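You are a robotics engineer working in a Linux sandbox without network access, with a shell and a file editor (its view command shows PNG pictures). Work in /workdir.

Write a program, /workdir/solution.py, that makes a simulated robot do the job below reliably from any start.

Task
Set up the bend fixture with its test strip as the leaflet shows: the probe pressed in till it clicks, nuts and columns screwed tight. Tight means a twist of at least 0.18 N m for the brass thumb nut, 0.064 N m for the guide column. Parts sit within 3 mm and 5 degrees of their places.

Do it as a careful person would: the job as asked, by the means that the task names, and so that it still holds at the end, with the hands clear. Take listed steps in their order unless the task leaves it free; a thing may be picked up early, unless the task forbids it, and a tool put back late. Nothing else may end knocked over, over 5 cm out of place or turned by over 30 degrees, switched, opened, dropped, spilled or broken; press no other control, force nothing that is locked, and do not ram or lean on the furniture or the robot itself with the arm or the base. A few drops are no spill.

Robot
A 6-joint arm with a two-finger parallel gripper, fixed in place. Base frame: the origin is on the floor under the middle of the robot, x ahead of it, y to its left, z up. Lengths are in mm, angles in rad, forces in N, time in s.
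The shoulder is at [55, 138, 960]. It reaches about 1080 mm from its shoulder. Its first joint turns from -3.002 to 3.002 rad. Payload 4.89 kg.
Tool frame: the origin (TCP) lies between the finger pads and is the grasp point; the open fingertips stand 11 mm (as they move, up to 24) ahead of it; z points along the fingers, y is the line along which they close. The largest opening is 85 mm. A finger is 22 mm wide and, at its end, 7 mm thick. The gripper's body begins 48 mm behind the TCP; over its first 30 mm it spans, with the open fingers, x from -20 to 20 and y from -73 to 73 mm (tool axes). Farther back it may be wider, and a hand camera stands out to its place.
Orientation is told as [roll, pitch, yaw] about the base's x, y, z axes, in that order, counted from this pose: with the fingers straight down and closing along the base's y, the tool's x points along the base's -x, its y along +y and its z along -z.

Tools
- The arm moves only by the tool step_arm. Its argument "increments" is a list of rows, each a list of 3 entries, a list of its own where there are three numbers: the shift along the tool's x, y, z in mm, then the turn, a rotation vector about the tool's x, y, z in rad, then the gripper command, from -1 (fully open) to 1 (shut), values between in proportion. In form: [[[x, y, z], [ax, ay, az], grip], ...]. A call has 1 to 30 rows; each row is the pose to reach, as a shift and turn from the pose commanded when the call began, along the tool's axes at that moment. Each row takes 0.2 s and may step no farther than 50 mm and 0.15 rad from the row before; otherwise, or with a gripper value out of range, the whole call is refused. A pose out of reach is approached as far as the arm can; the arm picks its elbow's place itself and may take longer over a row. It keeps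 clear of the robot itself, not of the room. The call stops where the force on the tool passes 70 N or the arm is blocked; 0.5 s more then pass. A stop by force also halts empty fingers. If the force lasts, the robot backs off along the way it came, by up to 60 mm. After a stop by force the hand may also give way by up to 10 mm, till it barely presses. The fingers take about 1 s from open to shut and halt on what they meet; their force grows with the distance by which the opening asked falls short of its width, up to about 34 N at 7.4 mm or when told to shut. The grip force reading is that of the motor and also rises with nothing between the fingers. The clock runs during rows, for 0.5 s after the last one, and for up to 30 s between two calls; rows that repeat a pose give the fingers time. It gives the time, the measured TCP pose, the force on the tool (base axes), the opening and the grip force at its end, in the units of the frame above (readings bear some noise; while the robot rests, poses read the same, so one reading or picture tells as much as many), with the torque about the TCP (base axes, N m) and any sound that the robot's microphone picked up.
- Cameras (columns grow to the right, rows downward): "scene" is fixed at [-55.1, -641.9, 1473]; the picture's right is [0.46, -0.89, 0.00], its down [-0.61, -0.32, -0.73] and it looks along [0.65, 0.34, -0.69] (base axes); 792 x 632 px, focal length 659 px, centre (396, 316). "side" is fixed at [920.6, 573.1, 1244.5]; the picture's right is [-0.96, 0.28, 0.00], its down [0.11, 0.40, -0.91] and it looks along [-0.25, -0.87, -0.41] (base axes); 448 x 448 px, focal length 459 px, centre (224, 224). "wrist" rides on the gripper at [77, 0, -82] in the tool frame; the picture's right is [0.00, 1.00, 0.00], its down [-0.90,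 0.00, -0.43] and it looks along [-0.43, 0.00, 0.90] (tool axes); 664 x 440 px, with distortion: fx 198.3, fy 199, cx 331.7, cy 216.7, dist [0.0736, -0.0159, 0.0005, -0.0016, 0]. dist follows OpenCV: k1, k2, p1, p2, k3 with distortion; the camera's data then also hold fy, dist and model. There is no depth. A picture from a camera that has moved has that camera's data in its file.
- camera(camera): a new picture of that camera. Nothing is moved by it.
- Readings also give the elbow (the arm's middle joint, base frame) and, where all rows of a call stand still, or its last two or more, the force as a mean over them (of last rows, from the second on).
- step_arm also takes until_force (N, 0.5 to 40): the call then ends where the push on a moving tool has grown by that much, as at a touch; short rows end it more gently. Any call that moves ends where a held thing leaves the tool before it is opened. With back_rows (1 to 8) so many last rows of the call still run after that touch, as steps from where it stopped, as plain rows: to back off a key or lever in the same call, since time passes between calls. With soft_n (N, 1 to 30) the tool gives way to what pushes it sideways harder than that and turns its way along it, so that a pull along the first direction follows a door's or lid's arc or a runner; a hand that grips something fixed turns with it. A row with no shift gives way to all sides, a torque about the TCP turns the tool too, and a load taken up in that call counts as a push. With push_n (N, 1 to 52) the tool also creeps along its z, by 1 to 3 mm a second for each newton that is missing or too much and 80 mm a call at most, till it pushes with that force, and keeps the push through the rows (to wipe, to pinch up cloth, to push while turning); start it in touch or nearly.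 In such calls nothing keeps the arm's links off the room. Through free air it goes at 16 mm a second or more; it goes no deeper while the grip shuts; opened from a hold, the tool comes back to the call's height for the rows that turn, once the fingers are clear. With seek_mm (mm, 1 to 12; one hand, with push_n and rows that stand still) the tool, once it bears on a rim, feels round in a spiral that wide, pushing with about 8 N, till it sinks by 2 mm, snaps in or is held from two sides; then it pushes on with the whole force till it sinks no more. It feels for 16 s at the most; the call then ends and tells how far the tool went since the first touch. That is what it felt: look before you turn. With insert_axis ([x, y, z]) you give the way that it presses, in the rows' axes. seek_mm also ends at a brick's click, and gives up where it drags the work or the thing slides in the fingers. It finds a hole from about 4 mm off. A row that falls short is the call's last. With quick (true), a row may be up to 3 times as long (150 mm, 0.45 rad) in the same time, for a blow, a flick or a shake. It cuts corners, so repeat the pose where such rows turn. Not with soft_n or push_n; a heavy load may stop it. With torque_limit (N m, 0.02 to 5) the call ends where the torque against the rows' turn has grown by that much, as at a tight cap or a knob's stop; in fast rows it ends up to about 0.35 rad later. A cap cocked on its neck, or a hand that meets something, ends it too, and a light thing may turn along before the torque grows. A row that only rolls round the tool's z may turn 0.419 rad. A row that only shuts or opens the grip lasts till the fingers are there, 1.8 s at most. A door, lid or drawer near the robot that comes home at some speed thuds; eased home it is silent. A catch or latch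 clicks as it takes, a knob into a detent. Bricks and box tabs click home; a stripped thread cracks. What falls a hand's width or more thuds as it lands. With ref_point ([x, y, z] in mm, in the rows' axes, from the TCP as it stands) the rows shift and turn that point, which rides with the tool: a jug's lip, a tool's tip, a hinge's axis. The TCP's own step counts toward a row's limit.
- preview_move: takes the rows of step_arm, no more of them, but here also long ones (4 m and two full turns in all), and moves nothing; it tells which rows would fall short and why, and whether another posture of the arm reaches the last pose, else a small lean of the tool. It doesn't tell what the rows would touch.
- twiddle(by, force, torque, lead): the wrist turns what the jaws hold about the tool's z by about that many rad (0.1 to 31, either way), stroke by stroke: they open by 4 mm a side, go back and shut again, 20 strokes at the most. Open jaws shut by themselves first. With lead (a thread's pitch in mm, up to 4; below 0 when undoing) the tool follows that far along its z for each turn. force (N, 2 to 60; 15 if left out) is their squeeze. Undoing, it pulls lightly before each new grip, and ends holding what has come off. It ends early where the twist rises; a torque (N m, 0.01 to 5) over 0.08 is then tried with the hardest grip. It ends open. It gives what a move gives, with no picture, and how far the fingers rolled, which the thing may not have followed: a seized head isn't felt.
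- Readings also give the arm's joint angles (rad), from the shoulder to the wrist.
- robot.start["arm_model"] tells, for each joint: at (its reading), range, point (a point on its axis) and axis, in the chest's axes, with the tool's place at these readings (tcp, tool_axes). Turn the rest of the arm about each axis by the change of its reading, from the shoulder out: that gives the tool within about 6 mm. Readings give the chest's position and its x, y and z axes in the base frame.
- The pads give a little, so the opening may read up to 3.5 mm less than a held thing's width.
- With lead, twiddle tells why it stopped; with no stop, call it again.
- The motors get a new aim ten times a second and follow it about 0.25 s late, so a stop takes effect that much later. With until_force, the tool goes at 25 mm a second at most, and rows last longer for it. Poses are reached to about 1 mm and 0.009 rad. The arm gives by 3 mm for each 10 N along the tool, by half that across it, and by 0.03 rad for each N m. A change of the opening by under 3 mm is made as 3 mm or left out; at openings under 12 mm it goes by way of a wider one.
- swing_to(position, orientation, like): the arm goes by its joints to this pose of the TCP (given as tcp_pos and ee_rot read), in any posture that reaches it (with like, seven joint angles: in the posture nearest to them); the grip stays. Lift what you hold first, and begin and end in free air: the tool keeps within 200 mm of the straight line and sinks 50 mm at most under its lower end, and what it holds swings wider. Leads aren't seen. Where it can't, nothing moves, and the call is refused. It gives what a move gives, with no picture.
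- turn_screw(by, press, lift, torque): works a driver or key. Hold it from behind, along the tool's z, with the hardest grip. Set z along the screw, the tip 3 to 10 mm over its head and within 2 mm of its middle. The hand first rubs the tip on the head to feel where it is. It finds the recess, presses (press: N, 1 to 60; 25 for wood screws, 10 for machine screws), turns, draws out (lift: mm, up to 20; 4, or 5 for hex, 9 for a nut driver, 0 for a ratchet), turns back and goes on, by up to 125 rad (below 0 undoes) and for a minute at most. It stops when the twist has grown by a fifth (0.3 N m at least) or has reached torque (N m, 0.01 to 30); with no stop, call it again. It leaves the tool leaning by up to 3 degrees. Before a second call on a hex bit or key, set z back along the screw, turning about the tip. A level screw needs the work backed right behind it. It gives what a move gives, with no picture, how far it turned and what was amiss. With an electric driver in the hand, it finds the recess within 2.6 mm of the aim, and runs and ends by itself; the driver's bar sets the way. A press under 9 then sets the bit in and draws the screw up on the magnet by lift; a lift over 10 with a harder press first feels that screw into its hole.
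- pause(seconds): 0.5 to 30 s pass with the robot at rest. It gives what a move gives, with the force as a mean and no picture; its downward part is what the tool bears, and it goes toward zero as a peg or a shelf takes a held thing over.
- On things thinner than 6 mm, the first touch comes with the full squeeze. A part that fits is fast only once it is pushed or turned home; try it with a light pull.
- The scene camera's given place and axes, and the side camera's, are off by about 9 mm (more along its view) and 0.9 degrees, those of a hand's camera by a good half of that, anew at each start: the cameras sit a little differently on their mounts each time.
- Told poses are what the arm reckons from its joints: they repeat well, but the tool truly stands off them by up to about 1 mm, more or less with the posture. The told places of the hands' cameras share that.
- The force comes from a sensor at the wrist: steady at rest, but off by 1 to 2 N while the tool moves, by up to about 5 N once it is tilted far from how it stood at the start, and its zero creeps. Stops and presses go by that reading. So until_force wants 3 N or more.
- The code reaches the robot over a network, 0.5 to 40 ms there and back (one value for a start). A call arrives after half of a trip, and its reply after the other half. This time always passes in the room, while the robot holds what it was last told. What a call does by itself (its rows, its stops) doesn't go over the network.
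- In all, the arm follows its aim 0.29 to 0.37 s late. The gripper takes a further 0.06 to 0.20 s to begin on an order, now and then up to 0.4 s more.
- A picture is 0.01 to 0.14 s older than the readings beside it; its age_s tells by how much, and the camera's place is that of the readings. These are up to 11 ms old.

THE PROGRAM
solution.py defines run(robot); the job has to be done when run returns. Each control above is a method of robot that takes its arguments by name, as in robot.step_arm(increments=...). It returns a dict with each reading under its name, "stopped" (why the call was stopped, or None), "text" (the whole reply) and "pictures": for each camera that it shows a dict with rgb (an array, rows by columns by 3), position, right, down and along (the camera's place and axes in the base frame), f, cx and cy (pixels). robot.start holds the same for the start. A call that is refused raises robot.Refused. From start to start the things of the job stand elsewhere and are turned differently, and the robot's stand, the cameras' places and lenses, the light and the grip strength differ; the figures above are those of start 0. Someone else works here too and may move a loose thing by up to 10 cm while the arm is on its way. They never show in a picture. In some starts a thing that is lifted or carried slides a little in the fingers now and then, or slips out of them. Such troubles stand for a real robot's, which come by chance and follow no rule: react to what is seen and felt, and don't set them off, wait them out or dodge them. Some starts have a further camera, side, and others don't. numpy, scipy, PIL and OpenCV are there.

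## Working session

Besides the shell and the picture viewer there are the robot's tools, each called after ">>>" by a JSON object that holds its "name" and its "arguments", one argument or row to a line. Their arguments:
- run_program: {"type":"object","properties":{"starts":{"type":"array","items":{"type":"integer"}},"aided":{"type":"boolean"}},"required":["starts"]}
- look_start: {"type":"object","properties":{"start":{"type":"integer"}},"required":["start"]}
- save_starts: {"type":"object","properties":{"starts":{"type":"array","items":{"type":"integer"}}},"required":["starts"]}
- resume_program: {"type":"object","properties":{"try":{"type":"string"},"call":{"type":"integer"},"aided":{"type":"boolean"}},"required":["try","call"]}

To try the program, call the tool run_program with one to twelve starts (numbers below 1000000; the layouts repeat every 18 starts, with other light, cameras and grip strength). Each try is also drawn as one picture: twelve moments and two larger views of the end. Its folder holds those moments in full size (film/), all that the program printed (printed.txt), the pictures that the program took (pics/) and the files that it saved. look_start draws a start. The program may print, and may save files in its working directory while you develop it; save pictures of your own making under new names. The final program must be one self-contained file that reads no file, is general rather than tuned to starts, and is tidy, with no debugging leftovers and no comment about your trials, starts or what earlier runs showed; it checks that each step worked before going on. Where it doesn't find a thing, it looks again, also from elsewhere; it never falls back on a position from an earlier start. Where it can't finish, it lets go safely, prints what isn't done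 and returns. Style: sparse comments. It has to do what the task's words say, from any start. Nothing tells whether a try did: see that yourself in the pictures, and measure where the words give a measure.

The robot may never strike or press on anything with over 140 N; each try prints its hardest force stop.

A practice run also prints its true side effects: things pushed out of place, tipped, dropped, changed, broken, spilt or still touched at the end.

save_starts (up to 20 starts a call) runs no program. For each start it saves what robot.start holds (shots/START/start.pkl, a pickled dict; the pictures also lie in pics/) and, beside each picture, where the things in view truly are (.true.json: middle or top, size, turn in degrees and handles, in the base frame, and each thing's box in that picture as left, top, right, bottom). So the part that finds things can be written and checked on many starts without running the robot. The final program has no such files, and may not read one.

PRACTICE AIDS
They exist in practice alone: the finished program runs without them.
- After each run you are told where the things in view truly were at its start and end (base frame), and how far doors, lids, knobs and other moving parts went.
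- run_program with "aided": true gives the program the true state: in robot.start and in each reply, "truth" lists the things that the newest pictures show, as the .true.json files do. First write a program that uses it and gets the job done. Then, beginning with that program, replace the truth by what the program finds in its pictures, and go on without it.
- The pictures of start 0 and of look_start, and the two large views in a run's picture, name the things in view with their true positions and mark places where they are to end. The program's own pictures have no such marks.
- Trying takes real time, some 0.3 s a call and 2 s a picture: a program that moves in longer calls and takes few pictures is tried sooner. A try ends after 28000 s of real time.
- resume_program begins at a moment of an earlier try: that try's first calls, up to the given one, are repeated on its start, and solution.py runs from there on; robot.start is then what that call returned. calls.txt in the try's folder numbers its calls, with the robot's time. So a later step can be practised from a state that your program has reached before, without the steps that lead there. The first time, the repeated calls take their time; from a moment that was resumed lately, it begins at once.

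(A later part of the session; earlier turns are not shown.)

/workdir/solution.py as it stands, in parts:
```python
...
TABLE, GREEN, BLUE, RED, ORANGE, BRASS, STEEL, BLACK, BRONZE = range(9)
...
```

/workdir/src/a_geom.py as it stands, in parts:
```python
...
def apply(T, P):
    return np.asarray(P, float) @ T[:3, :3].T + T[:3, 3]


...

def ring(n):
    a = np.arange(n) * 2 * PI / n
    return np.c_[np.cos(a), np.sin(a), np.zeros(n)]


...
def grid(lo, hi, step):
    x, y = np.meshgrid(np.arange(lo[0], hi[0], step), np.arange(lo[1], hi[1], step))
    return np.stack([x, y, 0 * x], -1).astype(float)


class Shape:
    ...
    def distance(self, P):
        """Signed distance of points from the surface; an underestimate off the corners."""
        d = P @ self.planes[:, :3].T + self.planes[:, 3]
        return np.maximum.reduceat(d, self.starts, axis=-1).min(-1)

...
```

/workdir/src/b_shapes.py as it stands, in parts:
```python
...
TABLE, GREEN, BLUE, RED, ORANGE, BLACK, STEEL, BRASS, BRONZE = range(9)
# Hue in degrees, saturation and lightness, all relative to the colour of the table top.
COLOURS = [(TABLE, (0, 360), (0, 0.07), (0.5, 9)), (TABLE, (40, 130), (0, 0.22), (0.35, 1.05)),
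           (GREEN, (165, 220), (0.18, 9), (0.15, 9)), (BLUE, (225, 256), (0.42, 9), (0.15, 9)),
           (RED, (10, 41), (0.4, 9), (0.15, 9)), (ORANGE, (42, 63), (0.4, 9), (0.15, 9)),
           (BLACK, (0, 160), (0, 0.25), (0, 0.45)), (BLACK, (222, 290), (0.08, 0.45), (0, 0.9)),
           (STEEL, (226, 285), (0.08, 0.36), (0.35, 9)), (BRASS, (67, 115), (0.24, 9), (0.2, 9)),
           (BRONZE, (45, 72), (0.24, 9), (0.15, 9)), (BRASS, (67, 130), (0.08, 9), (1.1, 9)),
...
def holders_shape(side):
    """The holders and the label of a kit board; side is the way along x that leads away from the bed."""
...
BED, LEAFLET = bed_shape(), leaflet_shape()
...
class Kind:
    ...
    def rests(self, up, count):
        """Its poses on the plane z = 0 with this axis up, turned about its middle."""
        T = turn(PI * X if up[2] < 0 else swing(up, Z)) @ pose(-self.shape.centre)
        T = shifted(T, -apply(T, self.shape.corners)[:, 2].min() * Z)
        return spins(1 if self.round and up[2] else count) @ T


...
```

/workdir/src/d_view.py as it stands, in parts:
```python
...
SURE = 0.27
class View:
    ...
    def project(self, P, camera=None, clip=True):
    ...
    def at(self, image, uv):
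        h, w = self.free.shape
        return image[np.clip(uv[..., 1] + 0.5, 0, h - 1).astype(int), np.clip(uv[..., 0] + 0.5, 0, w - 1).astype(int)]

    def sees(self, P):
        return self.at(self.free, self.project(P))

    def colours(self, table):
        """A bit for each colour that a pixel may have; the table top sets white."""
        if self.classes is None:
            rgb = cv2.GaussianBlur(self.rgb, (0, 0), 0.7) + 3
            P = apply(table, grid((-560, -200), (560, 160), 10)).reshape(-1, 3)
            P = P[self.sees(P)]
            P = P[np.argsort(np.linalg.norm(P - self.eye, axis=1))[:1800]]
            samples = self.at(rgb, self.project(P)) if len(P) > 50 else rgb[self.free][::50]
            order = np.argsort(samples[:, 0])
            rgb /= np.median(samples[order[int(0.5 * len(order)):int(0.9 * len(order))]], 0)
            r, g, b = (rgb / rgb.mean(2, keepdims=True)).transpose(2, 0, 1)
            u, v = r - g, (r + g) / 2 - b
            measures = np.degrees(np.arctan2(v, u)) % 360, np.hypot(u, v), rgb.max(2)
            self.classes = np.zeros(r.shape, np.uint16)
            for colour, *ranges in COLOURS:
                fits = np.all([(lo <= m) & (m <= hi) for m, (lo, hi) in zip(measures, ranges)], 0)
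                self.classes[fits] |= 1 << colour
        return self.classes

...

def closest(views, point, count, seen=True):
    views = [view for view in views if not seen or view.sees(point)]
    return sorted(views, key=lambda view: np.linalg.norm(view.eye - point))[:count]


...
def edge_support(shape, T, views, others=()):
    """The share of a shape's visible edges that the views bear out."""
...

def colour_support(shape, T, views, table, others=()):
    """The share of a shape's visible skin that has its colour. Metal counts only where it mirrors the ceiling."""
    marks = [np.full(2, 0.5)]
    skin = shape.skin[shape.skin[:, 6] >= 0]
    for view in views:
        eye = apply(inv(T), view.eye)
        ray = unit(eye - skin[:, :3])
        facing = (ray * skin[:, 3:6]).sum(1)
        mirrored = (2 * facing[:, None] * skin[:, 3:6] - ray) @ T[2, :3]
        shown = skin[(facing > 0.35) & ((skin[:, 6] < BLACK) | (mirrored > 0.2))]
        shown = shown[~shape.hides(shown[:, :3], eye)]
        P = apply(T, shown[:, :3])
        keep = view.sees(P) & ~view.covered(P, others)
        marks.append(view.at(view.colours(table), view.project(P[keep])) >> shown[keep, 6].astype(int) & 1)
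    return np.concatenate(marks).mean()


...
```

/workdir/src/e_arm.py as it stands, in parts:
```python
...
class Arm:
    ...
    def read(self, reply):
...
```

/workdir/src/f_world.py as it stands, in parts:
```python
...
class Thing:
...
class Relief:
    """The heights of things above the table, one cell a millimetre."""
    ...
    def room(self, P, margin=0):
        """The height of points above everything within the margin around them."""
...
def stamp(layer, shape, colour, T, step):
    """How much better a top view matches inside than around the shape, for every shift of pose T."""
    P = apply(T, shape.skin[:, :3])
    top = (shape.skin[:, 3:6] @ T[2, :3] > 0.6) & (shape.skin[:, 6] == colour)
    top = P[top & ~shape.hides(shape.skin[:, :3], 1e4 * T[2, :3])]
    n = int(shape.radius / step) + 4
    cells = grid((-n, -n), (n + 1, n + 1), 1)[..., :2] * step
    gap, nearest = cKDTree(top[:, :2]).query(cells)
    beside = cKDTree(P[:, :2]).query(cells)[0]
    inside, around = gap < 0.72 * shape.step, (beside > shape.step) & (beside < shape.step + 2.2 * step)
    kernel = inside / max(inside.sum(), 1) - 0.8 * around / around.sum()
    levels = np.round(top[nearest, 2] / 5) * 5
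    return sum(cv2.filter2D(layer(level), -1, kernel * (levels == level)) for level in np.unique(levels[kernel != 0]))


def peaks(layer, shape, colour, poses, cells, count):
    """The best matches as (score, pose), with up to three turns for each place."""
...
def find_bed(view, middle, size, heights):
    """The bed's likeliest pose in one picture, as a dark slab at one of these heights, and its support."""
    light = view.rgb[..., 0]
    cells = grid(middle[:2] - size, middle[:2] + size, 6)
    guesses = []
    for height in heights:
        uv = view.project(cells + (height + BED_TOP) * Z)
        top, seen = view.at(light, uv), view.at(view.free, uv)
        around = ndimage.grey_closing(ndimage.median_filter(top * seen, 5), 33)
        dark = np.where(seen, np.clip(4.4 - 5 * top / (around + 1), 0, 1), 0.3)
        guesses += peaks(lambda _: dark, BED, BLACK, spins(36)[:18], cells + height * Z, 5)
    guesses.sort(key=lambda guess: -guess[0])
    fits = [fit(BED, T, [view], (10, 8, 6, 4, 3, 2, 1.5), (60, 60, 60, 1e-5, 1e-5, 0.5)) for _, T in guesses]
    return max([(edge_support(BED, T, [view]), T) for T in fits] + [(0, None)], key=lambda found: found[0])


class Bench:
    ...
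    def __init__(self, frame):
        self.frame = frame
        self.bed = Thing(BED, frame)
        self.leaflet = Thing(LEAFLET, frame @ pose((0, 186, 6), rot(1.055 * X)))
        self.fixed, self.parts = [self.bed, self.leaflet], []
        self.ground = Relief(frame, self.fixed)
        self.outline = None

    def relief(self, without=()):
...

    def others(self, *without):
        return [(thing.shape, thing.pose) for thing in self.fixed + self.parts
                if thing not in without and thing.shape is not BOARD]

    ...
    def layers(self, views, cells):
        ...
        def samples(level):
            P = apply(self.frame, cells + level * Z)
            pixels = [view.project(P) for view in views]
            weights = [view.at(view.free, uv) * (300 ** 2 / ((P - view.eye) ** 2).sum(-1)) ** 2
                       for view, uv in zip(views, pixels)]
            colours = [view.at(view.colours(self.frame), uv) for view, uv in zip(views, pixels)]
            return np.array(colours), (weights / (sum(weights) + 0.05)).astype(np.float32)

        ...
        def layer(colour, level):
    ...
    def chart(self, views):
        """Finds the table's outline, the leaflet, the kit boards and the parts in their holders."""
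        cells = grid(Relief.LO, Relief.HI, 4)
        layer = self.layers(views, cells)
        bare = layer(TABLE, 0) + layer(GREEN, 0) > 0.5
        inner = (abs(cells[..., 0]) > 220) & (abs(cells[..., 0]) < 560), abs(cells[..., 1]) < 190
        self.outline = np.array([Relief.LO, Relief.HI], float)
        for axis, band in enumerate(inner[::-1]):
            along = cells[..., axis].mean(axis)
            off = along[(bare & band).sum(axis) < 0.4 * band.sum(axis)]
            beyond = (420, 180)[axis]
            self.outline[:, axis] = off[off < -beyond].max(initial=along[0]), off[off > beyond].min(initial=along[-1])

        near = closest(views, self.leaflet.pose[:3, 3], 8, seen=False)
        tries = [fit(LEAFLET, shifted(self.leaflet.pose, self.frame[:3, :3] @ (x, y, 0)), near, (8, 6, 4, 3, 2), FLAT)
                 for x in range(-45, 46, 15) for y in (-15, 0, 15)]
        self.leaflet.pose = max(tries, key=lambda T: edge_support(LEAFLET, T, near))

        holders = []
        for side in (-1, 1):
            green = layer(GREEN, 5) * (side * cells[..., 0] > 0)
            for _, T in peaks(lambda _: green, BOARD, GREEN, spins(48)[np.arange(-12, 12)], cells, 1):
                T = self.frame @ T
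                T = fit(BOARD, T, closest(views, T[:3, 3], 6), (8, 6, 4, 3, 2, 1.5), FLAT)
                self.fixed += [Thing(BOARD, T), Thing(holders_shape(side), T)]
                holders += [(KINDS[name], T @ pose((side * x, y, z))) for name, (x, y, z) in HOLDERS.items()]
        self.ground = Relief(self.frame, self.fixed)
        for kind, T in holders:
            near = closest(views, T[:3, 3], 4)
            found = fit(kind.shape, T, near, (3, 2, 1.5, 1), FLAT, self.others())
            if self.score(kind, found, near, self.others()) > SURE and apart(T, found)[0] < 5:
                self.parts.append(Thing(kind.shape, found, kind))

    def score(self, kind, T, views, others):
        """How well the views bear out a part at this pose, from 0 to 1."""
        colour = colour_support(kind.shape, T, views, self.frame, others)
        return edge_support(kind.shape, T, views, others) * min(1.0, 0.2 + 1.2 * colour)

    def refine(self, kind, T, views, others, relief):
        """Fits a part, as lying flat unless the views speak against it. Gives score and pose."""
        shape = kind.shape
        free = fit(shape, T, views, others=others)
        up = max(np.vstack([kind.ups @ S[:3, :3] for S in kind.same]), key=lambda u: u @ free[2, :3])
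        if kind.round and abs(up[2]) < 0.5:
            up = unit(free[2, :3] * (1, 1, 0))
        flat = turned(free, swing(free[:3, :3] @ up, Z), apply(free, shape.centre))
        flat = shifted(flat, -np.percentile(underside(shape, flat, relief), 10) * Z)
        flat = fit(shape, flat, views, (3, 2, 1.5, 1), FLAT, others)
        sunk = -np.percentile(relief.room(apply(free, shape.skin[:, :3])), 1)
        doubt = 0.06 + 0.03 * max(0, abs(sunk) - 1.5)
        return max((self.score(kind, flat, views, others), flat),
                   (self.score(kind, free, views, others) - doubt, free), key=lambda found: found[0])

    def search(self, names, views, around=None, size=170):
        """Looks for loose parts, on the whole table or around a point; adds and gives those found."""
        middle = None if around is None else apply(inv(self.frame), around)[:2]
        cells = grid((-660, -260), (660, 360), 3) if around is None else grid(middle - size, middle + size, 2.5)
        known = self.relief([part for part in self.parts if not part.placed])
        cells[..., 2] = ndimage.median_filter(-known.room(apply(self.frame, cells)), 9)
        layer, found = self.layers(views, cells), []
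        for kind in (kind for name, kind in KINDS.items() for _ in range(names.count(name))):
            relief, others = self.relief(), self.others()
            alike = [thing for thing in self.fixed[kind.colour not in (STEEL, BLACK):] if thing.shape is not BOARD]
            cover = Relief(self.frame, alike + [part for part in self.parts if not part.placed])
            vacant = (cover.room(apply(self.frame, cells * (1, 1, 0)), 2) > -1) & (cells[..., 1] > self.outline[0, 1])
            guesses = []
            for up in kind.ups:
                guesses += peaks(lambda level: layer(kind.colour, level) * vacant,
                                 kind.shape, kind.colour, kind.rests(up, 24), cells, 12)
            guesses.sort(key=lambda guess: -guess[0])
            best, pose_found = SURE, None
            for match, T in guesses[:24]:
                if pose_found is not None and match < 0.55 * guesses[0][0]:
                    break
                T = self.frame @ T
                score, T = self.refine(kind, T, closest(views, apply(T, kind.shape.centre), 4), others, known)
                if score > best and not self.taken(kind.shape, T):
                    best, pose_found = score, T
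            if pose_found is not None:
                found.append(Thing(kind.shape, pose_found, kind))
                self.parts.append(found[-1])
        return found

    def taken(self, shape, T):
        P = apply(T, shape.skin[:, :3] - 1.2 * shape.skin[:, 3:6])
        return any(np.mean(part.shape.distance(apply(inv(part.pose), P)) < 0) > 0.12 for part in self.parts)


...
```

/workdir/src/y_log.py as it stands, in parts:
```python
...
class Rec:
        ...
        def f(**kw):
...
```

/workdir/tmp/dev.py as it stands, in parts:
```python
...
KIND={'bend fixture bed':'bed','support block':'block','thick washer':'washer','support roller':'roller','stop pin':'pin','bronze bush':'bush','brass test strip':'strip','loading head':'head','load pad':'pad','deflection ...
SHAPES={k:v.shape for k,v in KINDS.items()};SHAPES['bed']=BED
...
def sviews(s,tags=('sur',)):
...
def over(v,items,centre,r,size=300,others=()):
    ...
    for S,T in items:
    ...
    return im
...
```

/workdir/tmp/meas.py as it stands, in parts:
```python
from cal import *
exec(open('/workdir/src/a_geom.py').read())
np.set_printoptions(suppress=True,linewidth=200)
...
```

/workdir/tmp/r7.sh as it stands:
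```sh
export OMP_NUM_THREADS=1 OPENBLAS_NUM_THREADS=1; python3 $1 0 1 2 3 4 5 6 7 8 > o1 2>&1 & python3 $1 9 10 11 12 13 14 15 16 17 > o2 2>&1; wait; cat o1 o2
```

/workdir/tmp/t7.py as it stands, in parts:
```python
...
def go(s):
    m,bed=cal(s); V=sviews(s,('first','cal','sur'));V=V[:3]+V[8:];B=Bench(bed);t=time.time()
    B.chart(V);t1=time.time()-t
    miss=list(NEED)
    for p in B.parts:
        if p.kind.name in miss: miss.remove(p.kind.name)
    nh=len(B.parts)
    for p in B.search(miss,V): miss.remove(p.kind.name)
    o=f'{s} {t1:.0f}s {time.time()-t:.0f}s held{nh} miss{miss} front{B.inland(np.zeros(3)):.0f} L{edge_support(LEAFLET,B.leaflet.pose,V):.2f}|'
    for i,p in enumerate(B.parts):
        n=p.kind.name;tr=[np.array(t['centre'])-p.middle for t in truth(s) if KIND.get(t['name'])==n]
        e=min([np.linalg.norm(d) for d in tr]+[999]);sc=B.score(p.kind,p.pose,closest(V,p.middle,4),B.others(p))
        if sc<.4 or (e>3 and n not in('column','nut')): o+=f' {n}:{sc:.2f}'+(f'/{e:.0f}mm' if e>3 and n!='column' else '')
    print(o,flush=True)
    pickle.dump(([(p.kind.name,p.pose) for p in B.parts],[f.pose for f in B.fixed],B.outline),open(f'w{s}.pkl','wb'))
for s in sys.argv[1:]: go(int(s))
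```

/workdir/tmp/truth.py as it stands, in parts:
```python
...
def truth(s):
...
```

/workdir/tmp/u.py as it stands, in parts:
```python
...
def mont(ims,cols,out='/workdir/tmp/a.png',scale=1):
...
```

View /workdir/tmp/a.png

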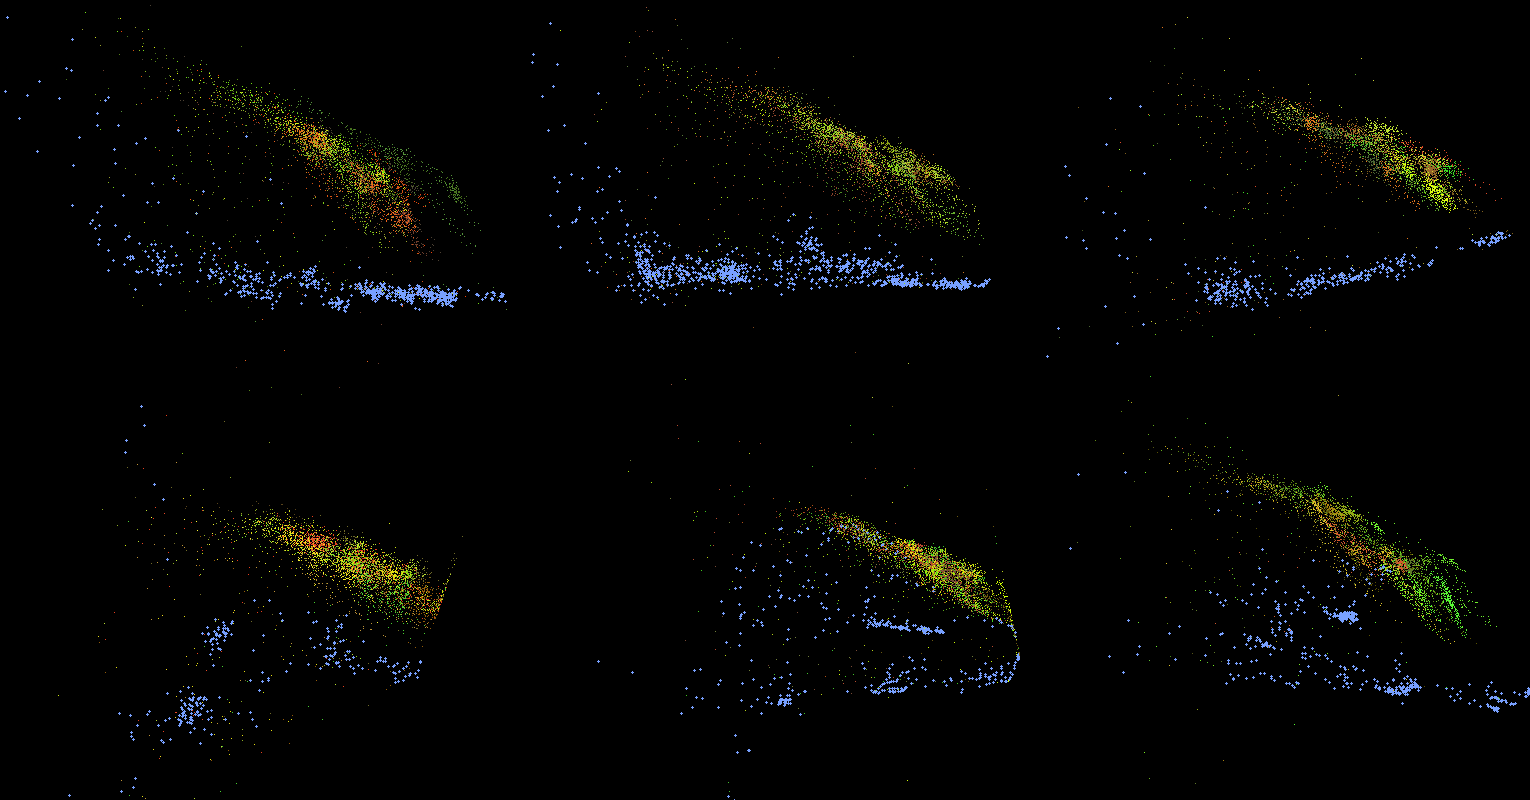

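```bash
cd /workdir && python3 - <<'E'
s=open('/workdir/src/d_view.py').read()
old=s[s.index('    def colours(self'):s.index('            r, g, b = (rgb')]
new='''    def colours(self, white):
        """A bit for each colour that a pixel may have."""
        if self.classes is None:
            rgb = cv2.GaussianBlur(self.rgb, (0, 0), 0.7) + 3
            rgb /= white[rgb.mean(2).astype(int)]
'''
s=s.replace(old,new).replace('views, table, others','views, white, others').replace('colours(table)','colours(white)')
s=s.replace('''def closest(''','''def table_white(views, frame):
    """The table top's colour, with the tint that it takes at each brightness."""
    P = grid((-520, -190), (520, 160), 12).reshape(-1, 3)
    P = apply(frame, P[BED.distance(P) > 25])
    rgb = np.vstack([view.at(view.rgb, view.project(P[view.sees(P)])) for view in views]) + 3
    light = rgb.mean(1)
    tint = rgb / light[:, None]
    bare = abs(tint - np.median(tint[light > np.median(light)], 0)).max(1) < 0.08
    for _ in range(3):
        slope, base = np.polyfit(light[bare], tint[bare], 1)
        bare = abs(tint - base - light[:, None] * slope).max(1) < 0.035
    usual = np.median(light[bare])
    return usual * (base + np.arange(260.0).clip(0.6 * usual)[:, None] * slope)


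def closest(''')
open('/workdir/src/d_view.py','w').write(s)
s=open('/workdir/src/f_world.py').read()
s=s.replace('view.colours(self.frame)','view.colours(self.white)').replace('views, self.frame, others)','views, self.white, others)')
s=s.replace('self.outline = None','self.outline = self.white = None').replace('''        cells = grid(Relief.LO, Relief.HI, 4)
''','''        self.white = table_white(views, self.frame)
        cells = grid(Relief.LO, Relief.HI, 3)
''').replace('< 0.4 * band','< 0.55 * band')
s=s.replace('''                if score > best and''','''                DBG.append((kind.name, match, score, T))
                if score > best and''').replace('LEVEL = ','DBG = []\nLEVEL = ')
open('/workdir/src/f_world.py','w').write(s)
s=open('/workdir/src/b_shapes.py').read()
s=s.replace('(STEEL, (226, 285), (0.08, 0.36), (0.35, 9))','(STEEL, (226, 285), (0.07, 0.42), (0.28, 9))').replace('(BLUE, (225, 256), (0.42, 9)','(BLUE, (225, 256), (0.48, 9)').replace('(0.08, 0.45), (0, 0.9)','(0.08, 0.52), (0, 0.9)')
s=s.replace('(TABLE, (40, 130), (0, 0.22), (0.35, 1.05)),','').replace('(0, 0.07), (0.5, 9)','(0, 0.07), (0.35, 9)').replace('(GREEN, (165, 220)','(GREEN, (165, 222)')
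open('/workdir/src/b_shapes.py','w').write(s)
s=open('/workdir/tmp/t7.py').read()
s=s.replace("    print(o,flush=True)","""    for n in ('pad','block','roller'):
        tr=[np.array(t['centre']) for t in truth(s) if KIND.get(t['name'])==n];S=SHAPES[n]
        D=[(sc,float(m),[np.linalg.norm(apply(T,S.centre)-c) for c in tr]) for k,m,sc,T in DBG if k==n]
        o+=f'\\n    {n} '*(n=='pad')+' '.join('%.2f/%.2f'%max([d[:2] for d in D if d[2][i]<10]+[(0,0)]) for i in range(len(tr)))+' F%.2f/%.2f | '%max([d[:2] for d in D if min(d[2]+[99])>10]+[(0,0)])
    DBG.clear()
    print(o,flush=True)""")
open('/workdir/tmp/t7.py','w').write(s)
E
cd tmp; bash r7.sh t7.py
```

```text
0 3s 20s held9 miss[] front217 L0.64| head:0.51/5mm roller:0.44/4mm
    pad 0.68/0.65 F0.30/0.68 | 0.44/0.70 0.63/0.69 F0.33/0.49 | 0.57/0.68 0.44/0.63 F0.31/0.51 | 
1 3s 21s held9 miss[] front217 L0.74|
    pad 0.75/0.67 F0.32/0.62 | 0.62/0.58 0.71/0.91 F0.37/0.64 | 0.57/0.76 0.55/0.75 F0.29/0.66 | 
2 4s 21s held9 miss[] front217 L0.60|
    pad 0.50/0.76 F0.00/0.52 | 0.54/0.80 0.49/0.74 F0.23/0.61 | 0.41/0.69 0.45/0.79 F0.16/0.46 | 
3 3s 20s held9 miss[] front217 L0.55| roller:0.39
    pad 0.53/0.65 F0.26/0.45 | 0.43/0.89 0.46/0.76 F0.18/0.67 | 0.46/0.75 0.39/0.87 F0.30/0.73 | 
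4 3s 21s held9 miss[] front217 L0.72|
    pad 0.58/0.68 F0.24/0.50 | 0.68/0.90 0.60/0.83 F0.31/0.52 | 0.55/0.77 0.56/0.74 F0.15/0.64 | 
5 3s 20s held9 miss[] front217 L0.60| head:0.30/30mm roller:0.46/3mm roller:0.31/3mm
    pad 0.52/0.68 F0.22/0.56 | 0.49/0.91 0.46/0.80 F0.21/0.65 | 0.31/0.77 0.40/0.69 F0.12/0.65 | 
6 3s 20s held9 miss[] front217 L0.59|
    pad 0.68/0.70 F0.36/0.59 | 0.66/0.91 0.61/0.79 F0.30/0.55 | 0.61/0.75 0.62/0.72 F0.22/0.62 | 
7 3s 20s held9 miss['block'] front217 L0.34|
    pad 0.54/0.73 F0.16/0.53 | 0.50/0.66 0.27/0.72 F0.30/0.60 | 0.44/0.72 0.41/0.79 F0.18/0.49 | 
8 3s 20s held9 miss['roller', 'block', 'roller'] front217 L0.50| pin:0.33
    pad 0.55/0.77 F0.24/0.55 | 0.40/0.83 0.00/0.00 F0.23/0.52 | 0.00/0.00 0.00/0.00 F0.21/0.74 | 
9 3s 20s held9 miss[] front217 L0.48| head:0.30/5mm roller:0.47/3mm
    pad 0.77/0.79 F0.17/0.51 | 0.68/0.76 0.74/0.71 F0.25/0.61 | 0.62/0.80 0.47/0.74 F0.28/0.53 | 
10 3s 20s held9 miss[] front217 L0.54| roller:0.51/3mm
    pad 0.64/0.71 F0.02/0.47 | 0.62/0.87 0.52/0.51 F0.33/0.60 | 0.51/0.89 0.51/0.72 F0.33/0.57 | 
11 4s 22s held9 miss[] front217 L0.58| head:0.36/7mm probe:0.41/4mm roller:0.43/5mm
    pad 0.64/0.72 F0.32/0.48 | 0.44/0.88 0.63/0.82 F0.41/0.56 | 0.52/0.72 0.43/0.71 F0.23/0.73 | 
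12 3s 19s held9 miss[] front217 L0.60|
    pad 0.62/0.69 F0.22/0.51 | 0.62/0.80 0.58/0.82 F0.34/0.72 | 0.46/0.89 0.47/0.80 F0.31/0.54 | 
13 3s 21s held9 miss[] front217 L0.53| block:0.36 roller:0.45/8mm
    pad 0.65/0.59 F0.38/0.53 | 0.36/0.78 0.61/0.65 F0.32/0.53 | 0.45/0.75 0.65/0.82 F0.22/0.65 | 
14 3s 20s held9 miss[] front217 L0.56| strip:0.50/3mm pad:0.65/3mm block:0.41/5mm block:0.30/3mm
    pad 0.65/0.74 F0.28/0.56 | 0.30/0.72 0.41/0.77 F0.24/0.66 | 0.44/0.84 0.41/0.78 F0.27/0.52 | 
15 3s 21s held9 miss[] front217 L0.65|
    pad 0.74/0.71 F0.29/0.48 | 0.60/0.90 0.61/0.81 F0.31/0.60 | 0.54/0.71 0.50/0.74 F0.29/0.57 | 
16 3s 20s held9 miss['pad'] front217 L0.64|
    pad 0.00/0.00 F0.21/0.50 | 0.58/0.72 0.65/0.73 F0.24/0.56 | 0.43/0.86 0.52/0.64 F0.26/0.56 | 
17 3s 20s held9 miss['block'] front217 L0.47| pin:0.47/3mm block:0.51/3mm roller:0.33/3mm roller:0.54/478mm
    pad 0.49/0.68 F0.21/0.56 | 0.51/0.87 0.00/0.00 F0.26/0.77 | 0.29/0.78 0.33/0.77 F0.54/0.53 | 
```

```bash
cd /workdir && python3 - <<'E'
s=open('/workdir/src/f_world.py').read()
old=s[s.index('            relief, others = self.relief(), self.others()'):s.index('    def taken(')]
new='''            steel = kind.colour in (STEEL, BLACK)
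            alike = [self.leaflet] + [self.bed] * steel + self.holders * (kind.name in ("roller", "washer"))
            cover = Relief(self.frame, alike + [part for part in self.parts if steel or not part.placed])
            vacant = (cover.room(apply(self.frame, cells * (1, 1, 0)), 2) > -1) & (cells[..., 1] > self.outline[0, 1])
            fits = []
            for i, up in enumerate(kind.ups):
                for match, T in peaks(lambda level: layer(kind.colour, level) * vacant,
                                      kind.shape, kind.colour, kind.rests(up, 24), cells, 4 if i else 10):
                    T = self.frame @ T
                    near = closest(views, apply(T, kind.shape.centre), 4)
                    score, T = self.refine(kind, T, near, self.others(), known)
                    DBG.append((kind.name, match, score, T))
                    if score > SURE and not self.taken(kind.shape, T):
                        fits.append((score + 0.3 * match - 0.03 * (i > 0), T))
            if fits:
                found.append(Thing(kind.shape, best(fits)[1], kind))
                self.parts.append(found[-1])
        return found

'''
s=s.replace(old,new).replace('0.8 * around / around.sum()','around / around.sum()')
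s=s.replace("self.fixed, self.parts = [self.bed, self.leaflet], []\n        self.ground = Relief(frame, self.fixed)","self.boards, self.holders, self.parts = [], [], []\n        self.ground = Relief(frame, [self.bed, self.leaflet])")
s=s.replace('''        return [(thing.shape, thing.pose) for thing in self.fixed + self.parts
                if thing not in without and thing.shape is not BOARD]''','''        things = [self.bed, self.leaflet] + self.holders + self.parts
        return [(thing.shape, thing.pose) for thing in things if thing not in without]''')
s=s.replace('''                self.fixed += [Thing(BOARD, T), Thing(holders_shape(side), T)]
                holders +=''','''                self.boards.append(Thing(BOARD, T))
                self.holders.append(Thing(holders_shape(side), T))
                seats +=''').replace('        holders = []\n','        seats = []\n').replace('for kind, T in holders:','for kind, T in seats:')
s=s.replace('Relief(self.frame, self.fixed)','Relief(self.frame, [self.bed, self.leaflet] + self.boards + self.holders)')
s=s.replace('''max([(edge_support(BED, T, [view]), T) for T in fits] + [(0, None)], key=lambda found: found[0])''','best([(edge_support(BED, T, [view]), T) for T in fits] + [(0, None)])')
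s=s.replace('''        return max((self.score(kind, flat, views, others), flat),
                   (self.score(kind, free, views, others) - doubt, free), key=lambda found: found[0])''','''        return best([(self.score(kind, flat, views, others), flat),
                     (self.score(kind, free, views, others) - doubt, free)])''')
open('/workdir/src/f_world.py','w').write(s)
s=open('/workdir/src/a_geom.py').read()
s=s.replace('''def ring(n):''','''def best(scored):
    return max(scored, key=lambda entry: entry[0])


def ring(n):''')
open('/workdir/src/a_geom.py','w').write(s)
s=open('/workdir/tmp/t7.py').read()
s=s.replace("[f.pose for f in B.fixed],B.outline","[f.pose for f in [B.leaflet]+B.boards],B.outline")
open('/workdir/tmp/t7.py','w').write(s)
E
cd tmp; bash r7.sh t7.py | grep -v '^  '; cat > t8.py <<'E'
from dev import *
ims=[]
for s in range(18):
    V=sviews(s,('first','cal','sur'));V=V[:3]+V[8:]
    parts=pickle.load(open(f'w{s}.pkl','rb'))[0]
    for k,T in parts[9:]:
        if k in('probe','nut','head'):
            S=SHAPES[k];c=apply(T,S.centre);im=over(closest(V,c,1)[0],[(S,T)],c,S.radius*1.25,165);cv2.putText(im,f'{s} {np.degrees(np.arccos(T[2,2].clip(-1,1))):.0f}',(2,14),0,.5,(255,0,0),1);ims.append(im)
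mont(ims,9)
E
python3 t8.py
```

```text
0 3s 19s held9 miss[] front217 L0.64| head:0.51/5mm roller:0.44/4mm
1 3s 20s held9 miss[] front217 L0.74|
2 3s 20s held9 miss[] front217 L0.60|
3 3s 20s held9 miss[] front217 L0.55| roller:0.39
4 3s 20s held9 miss[] front217 L0.72|
5 3s 20s held9 miss[] front217 L0.60| roller:0.46/3mm roller:0.31/3mm
6 3s 19s held9 miss[] front217 L0.59|
7 3s 20s held9 miss['block'] front217 L0.34|
8 3s 21s held9 miss['roller', 'roller'] front217 L0.50| pin:0.33 block:0.30/4mm
9 3s 21s held9 miss[] front217 L0.48| head:0.28/17mm roller:0.47/3mm
10 3s 19s held9 miss[] front217 L0.54| roller:0.51/3mm
11 3s 20s held9 miss[] front217 L0.58| head:0.36/7mm probe:0.41/4mm roller:0.43/5mm
12 3s 19s held9 miss[] front217 L0.60|
13 3s 20s held9 miss['head'] front217 L0.53| block:0.36 roller:0.45/8mm
14 3s 21s held9 miss[] front217 L0.56| strip:0.50/3mm pad:0.65/3mm block:0.41/5mm block:0.38/87mm
15 3s 19s held9 miss[] front217 L0.65|
16 3s 19s held9 miss[] front217 L0.64|
17 3s 19s held9 miss[] front217 L0.47| pin:0.47/3mm block:0.51/3mm roller:0.33/3mm roller:0.54/478mm
```

View /workdir/tmp/a.png

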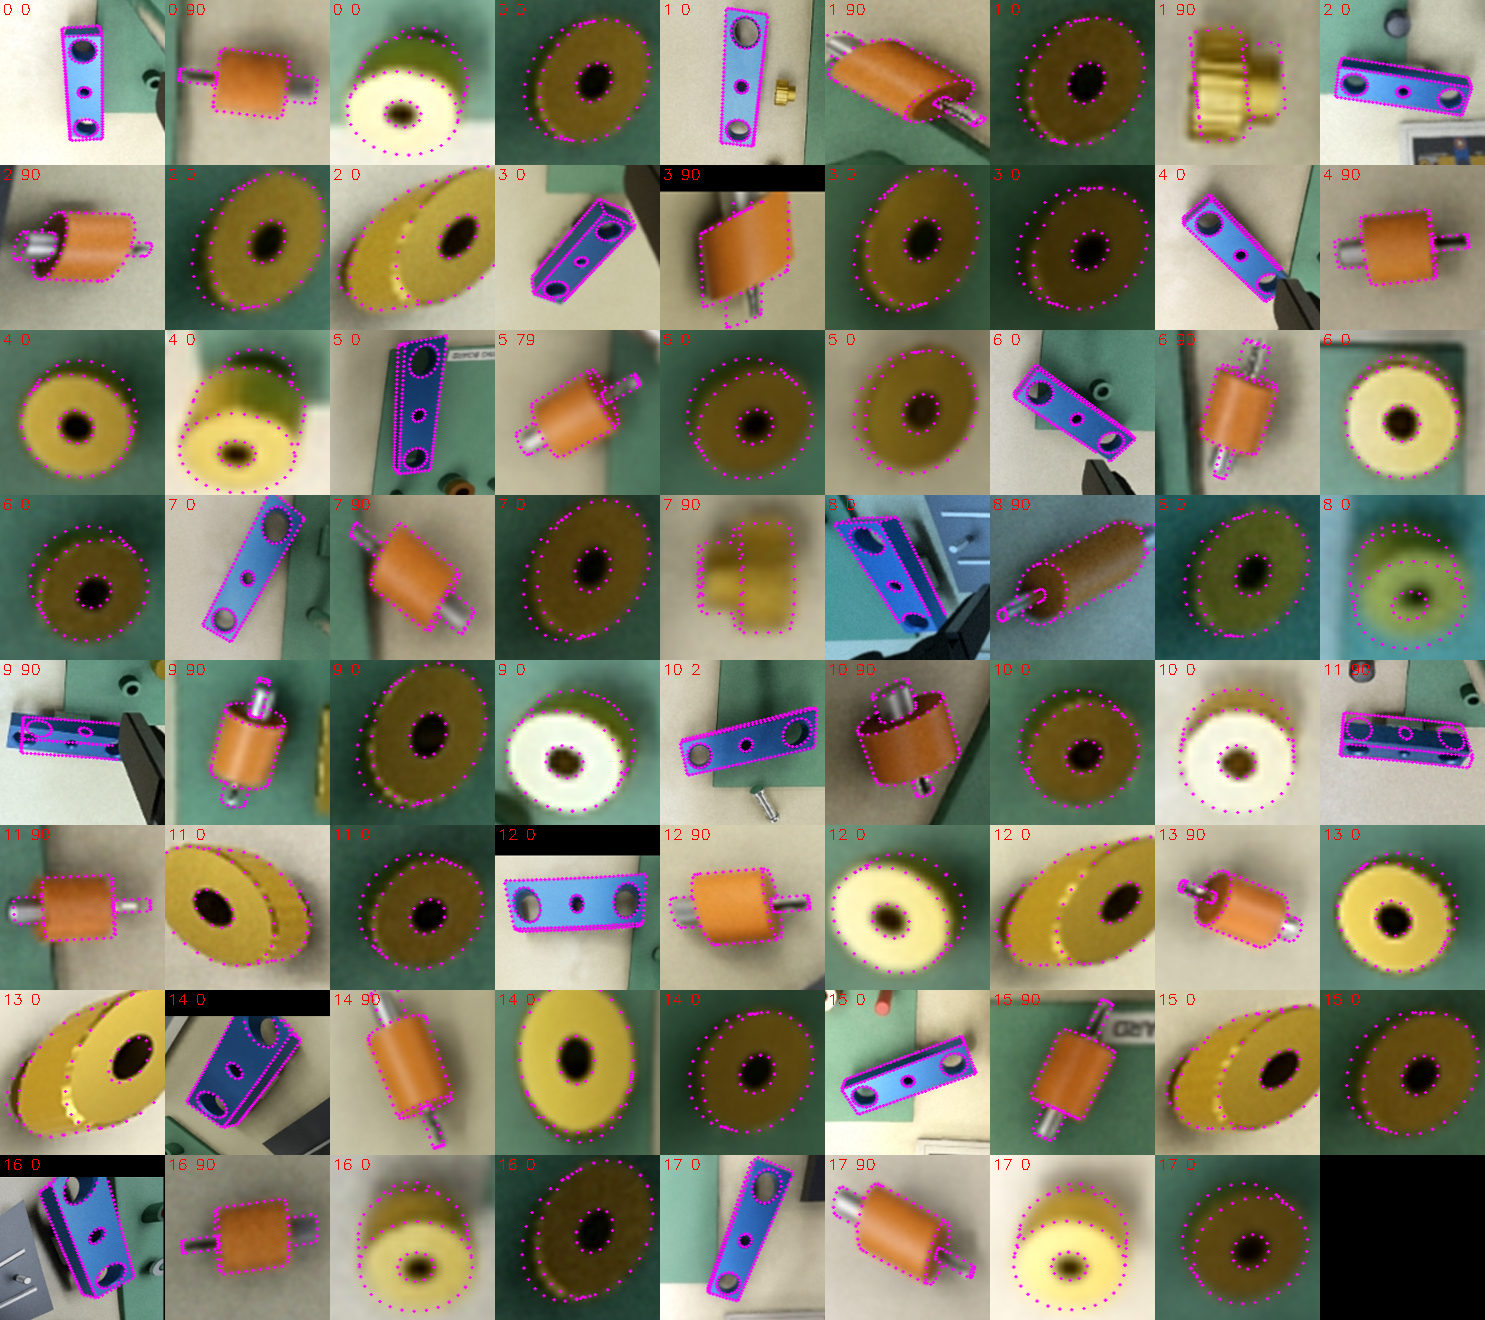

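```bash
cd /workdir; ls; ls src tmp; cat mk.sh; wc -l src/*.py
```

```text
__pycache__
mk.sh
pics
runs
shots
solution.py
src
start0
tmp
src:
a_geom.py
b_shapes.py
c_hand.py
d_view.py
e_arm.py
f_world.py
x0.py
x1.py
y_log.py

tmp:
a.png
b.png
c2.py
cal.py
cal0.npy
cal1.npy
cal10.npy
cal11.npy
cal12.npy
cal13.npy
cal14.npy
cal15.npy
cal16.npy
cal17.npy
cal2.npy
cal3.npy
cal4.npy
cal5.npy
cal6.npy
cal7.npy
cal8.npy
cal9.npy
col.pkl
dev.py
e1.py
e2.py
e2lib.py
e3.py
m0.png
m1.png
m2.png
m2.py
meas.py
o1
o2
o3
r7.sh
t1.py
t2.py
t3.py
t4.py
t5.py
t6.py
t7.py
t8.py
truth.py
u.py
w0.pkl
w1.pkl
w10.pkl
w11.pkl
w12.pkl
w13.pkl
w14.pkl
w15.pkl
w16.pkl
w17.pkl
w2.pkl
w3.pkl
w4.pkl
w5.pkl
w6.pkl
w7.pkl
w8.pkl
w9.pkl
#!/bin/bash
cd /workdir; cat src/[a-e]_*.py src/y_log.py $1 > solution.py; python3 -m py_compile solution.py
  234 src/a_geom.py
  119 src/b_shapes.py
   31 src/c_hand.py
  208 src/d_view.py
  116 src/e_arm.py
  224 src/f_world.py
   38 src/x0.py
    8 src/x1.py
   37 src/y_log.py
 1015 total
```

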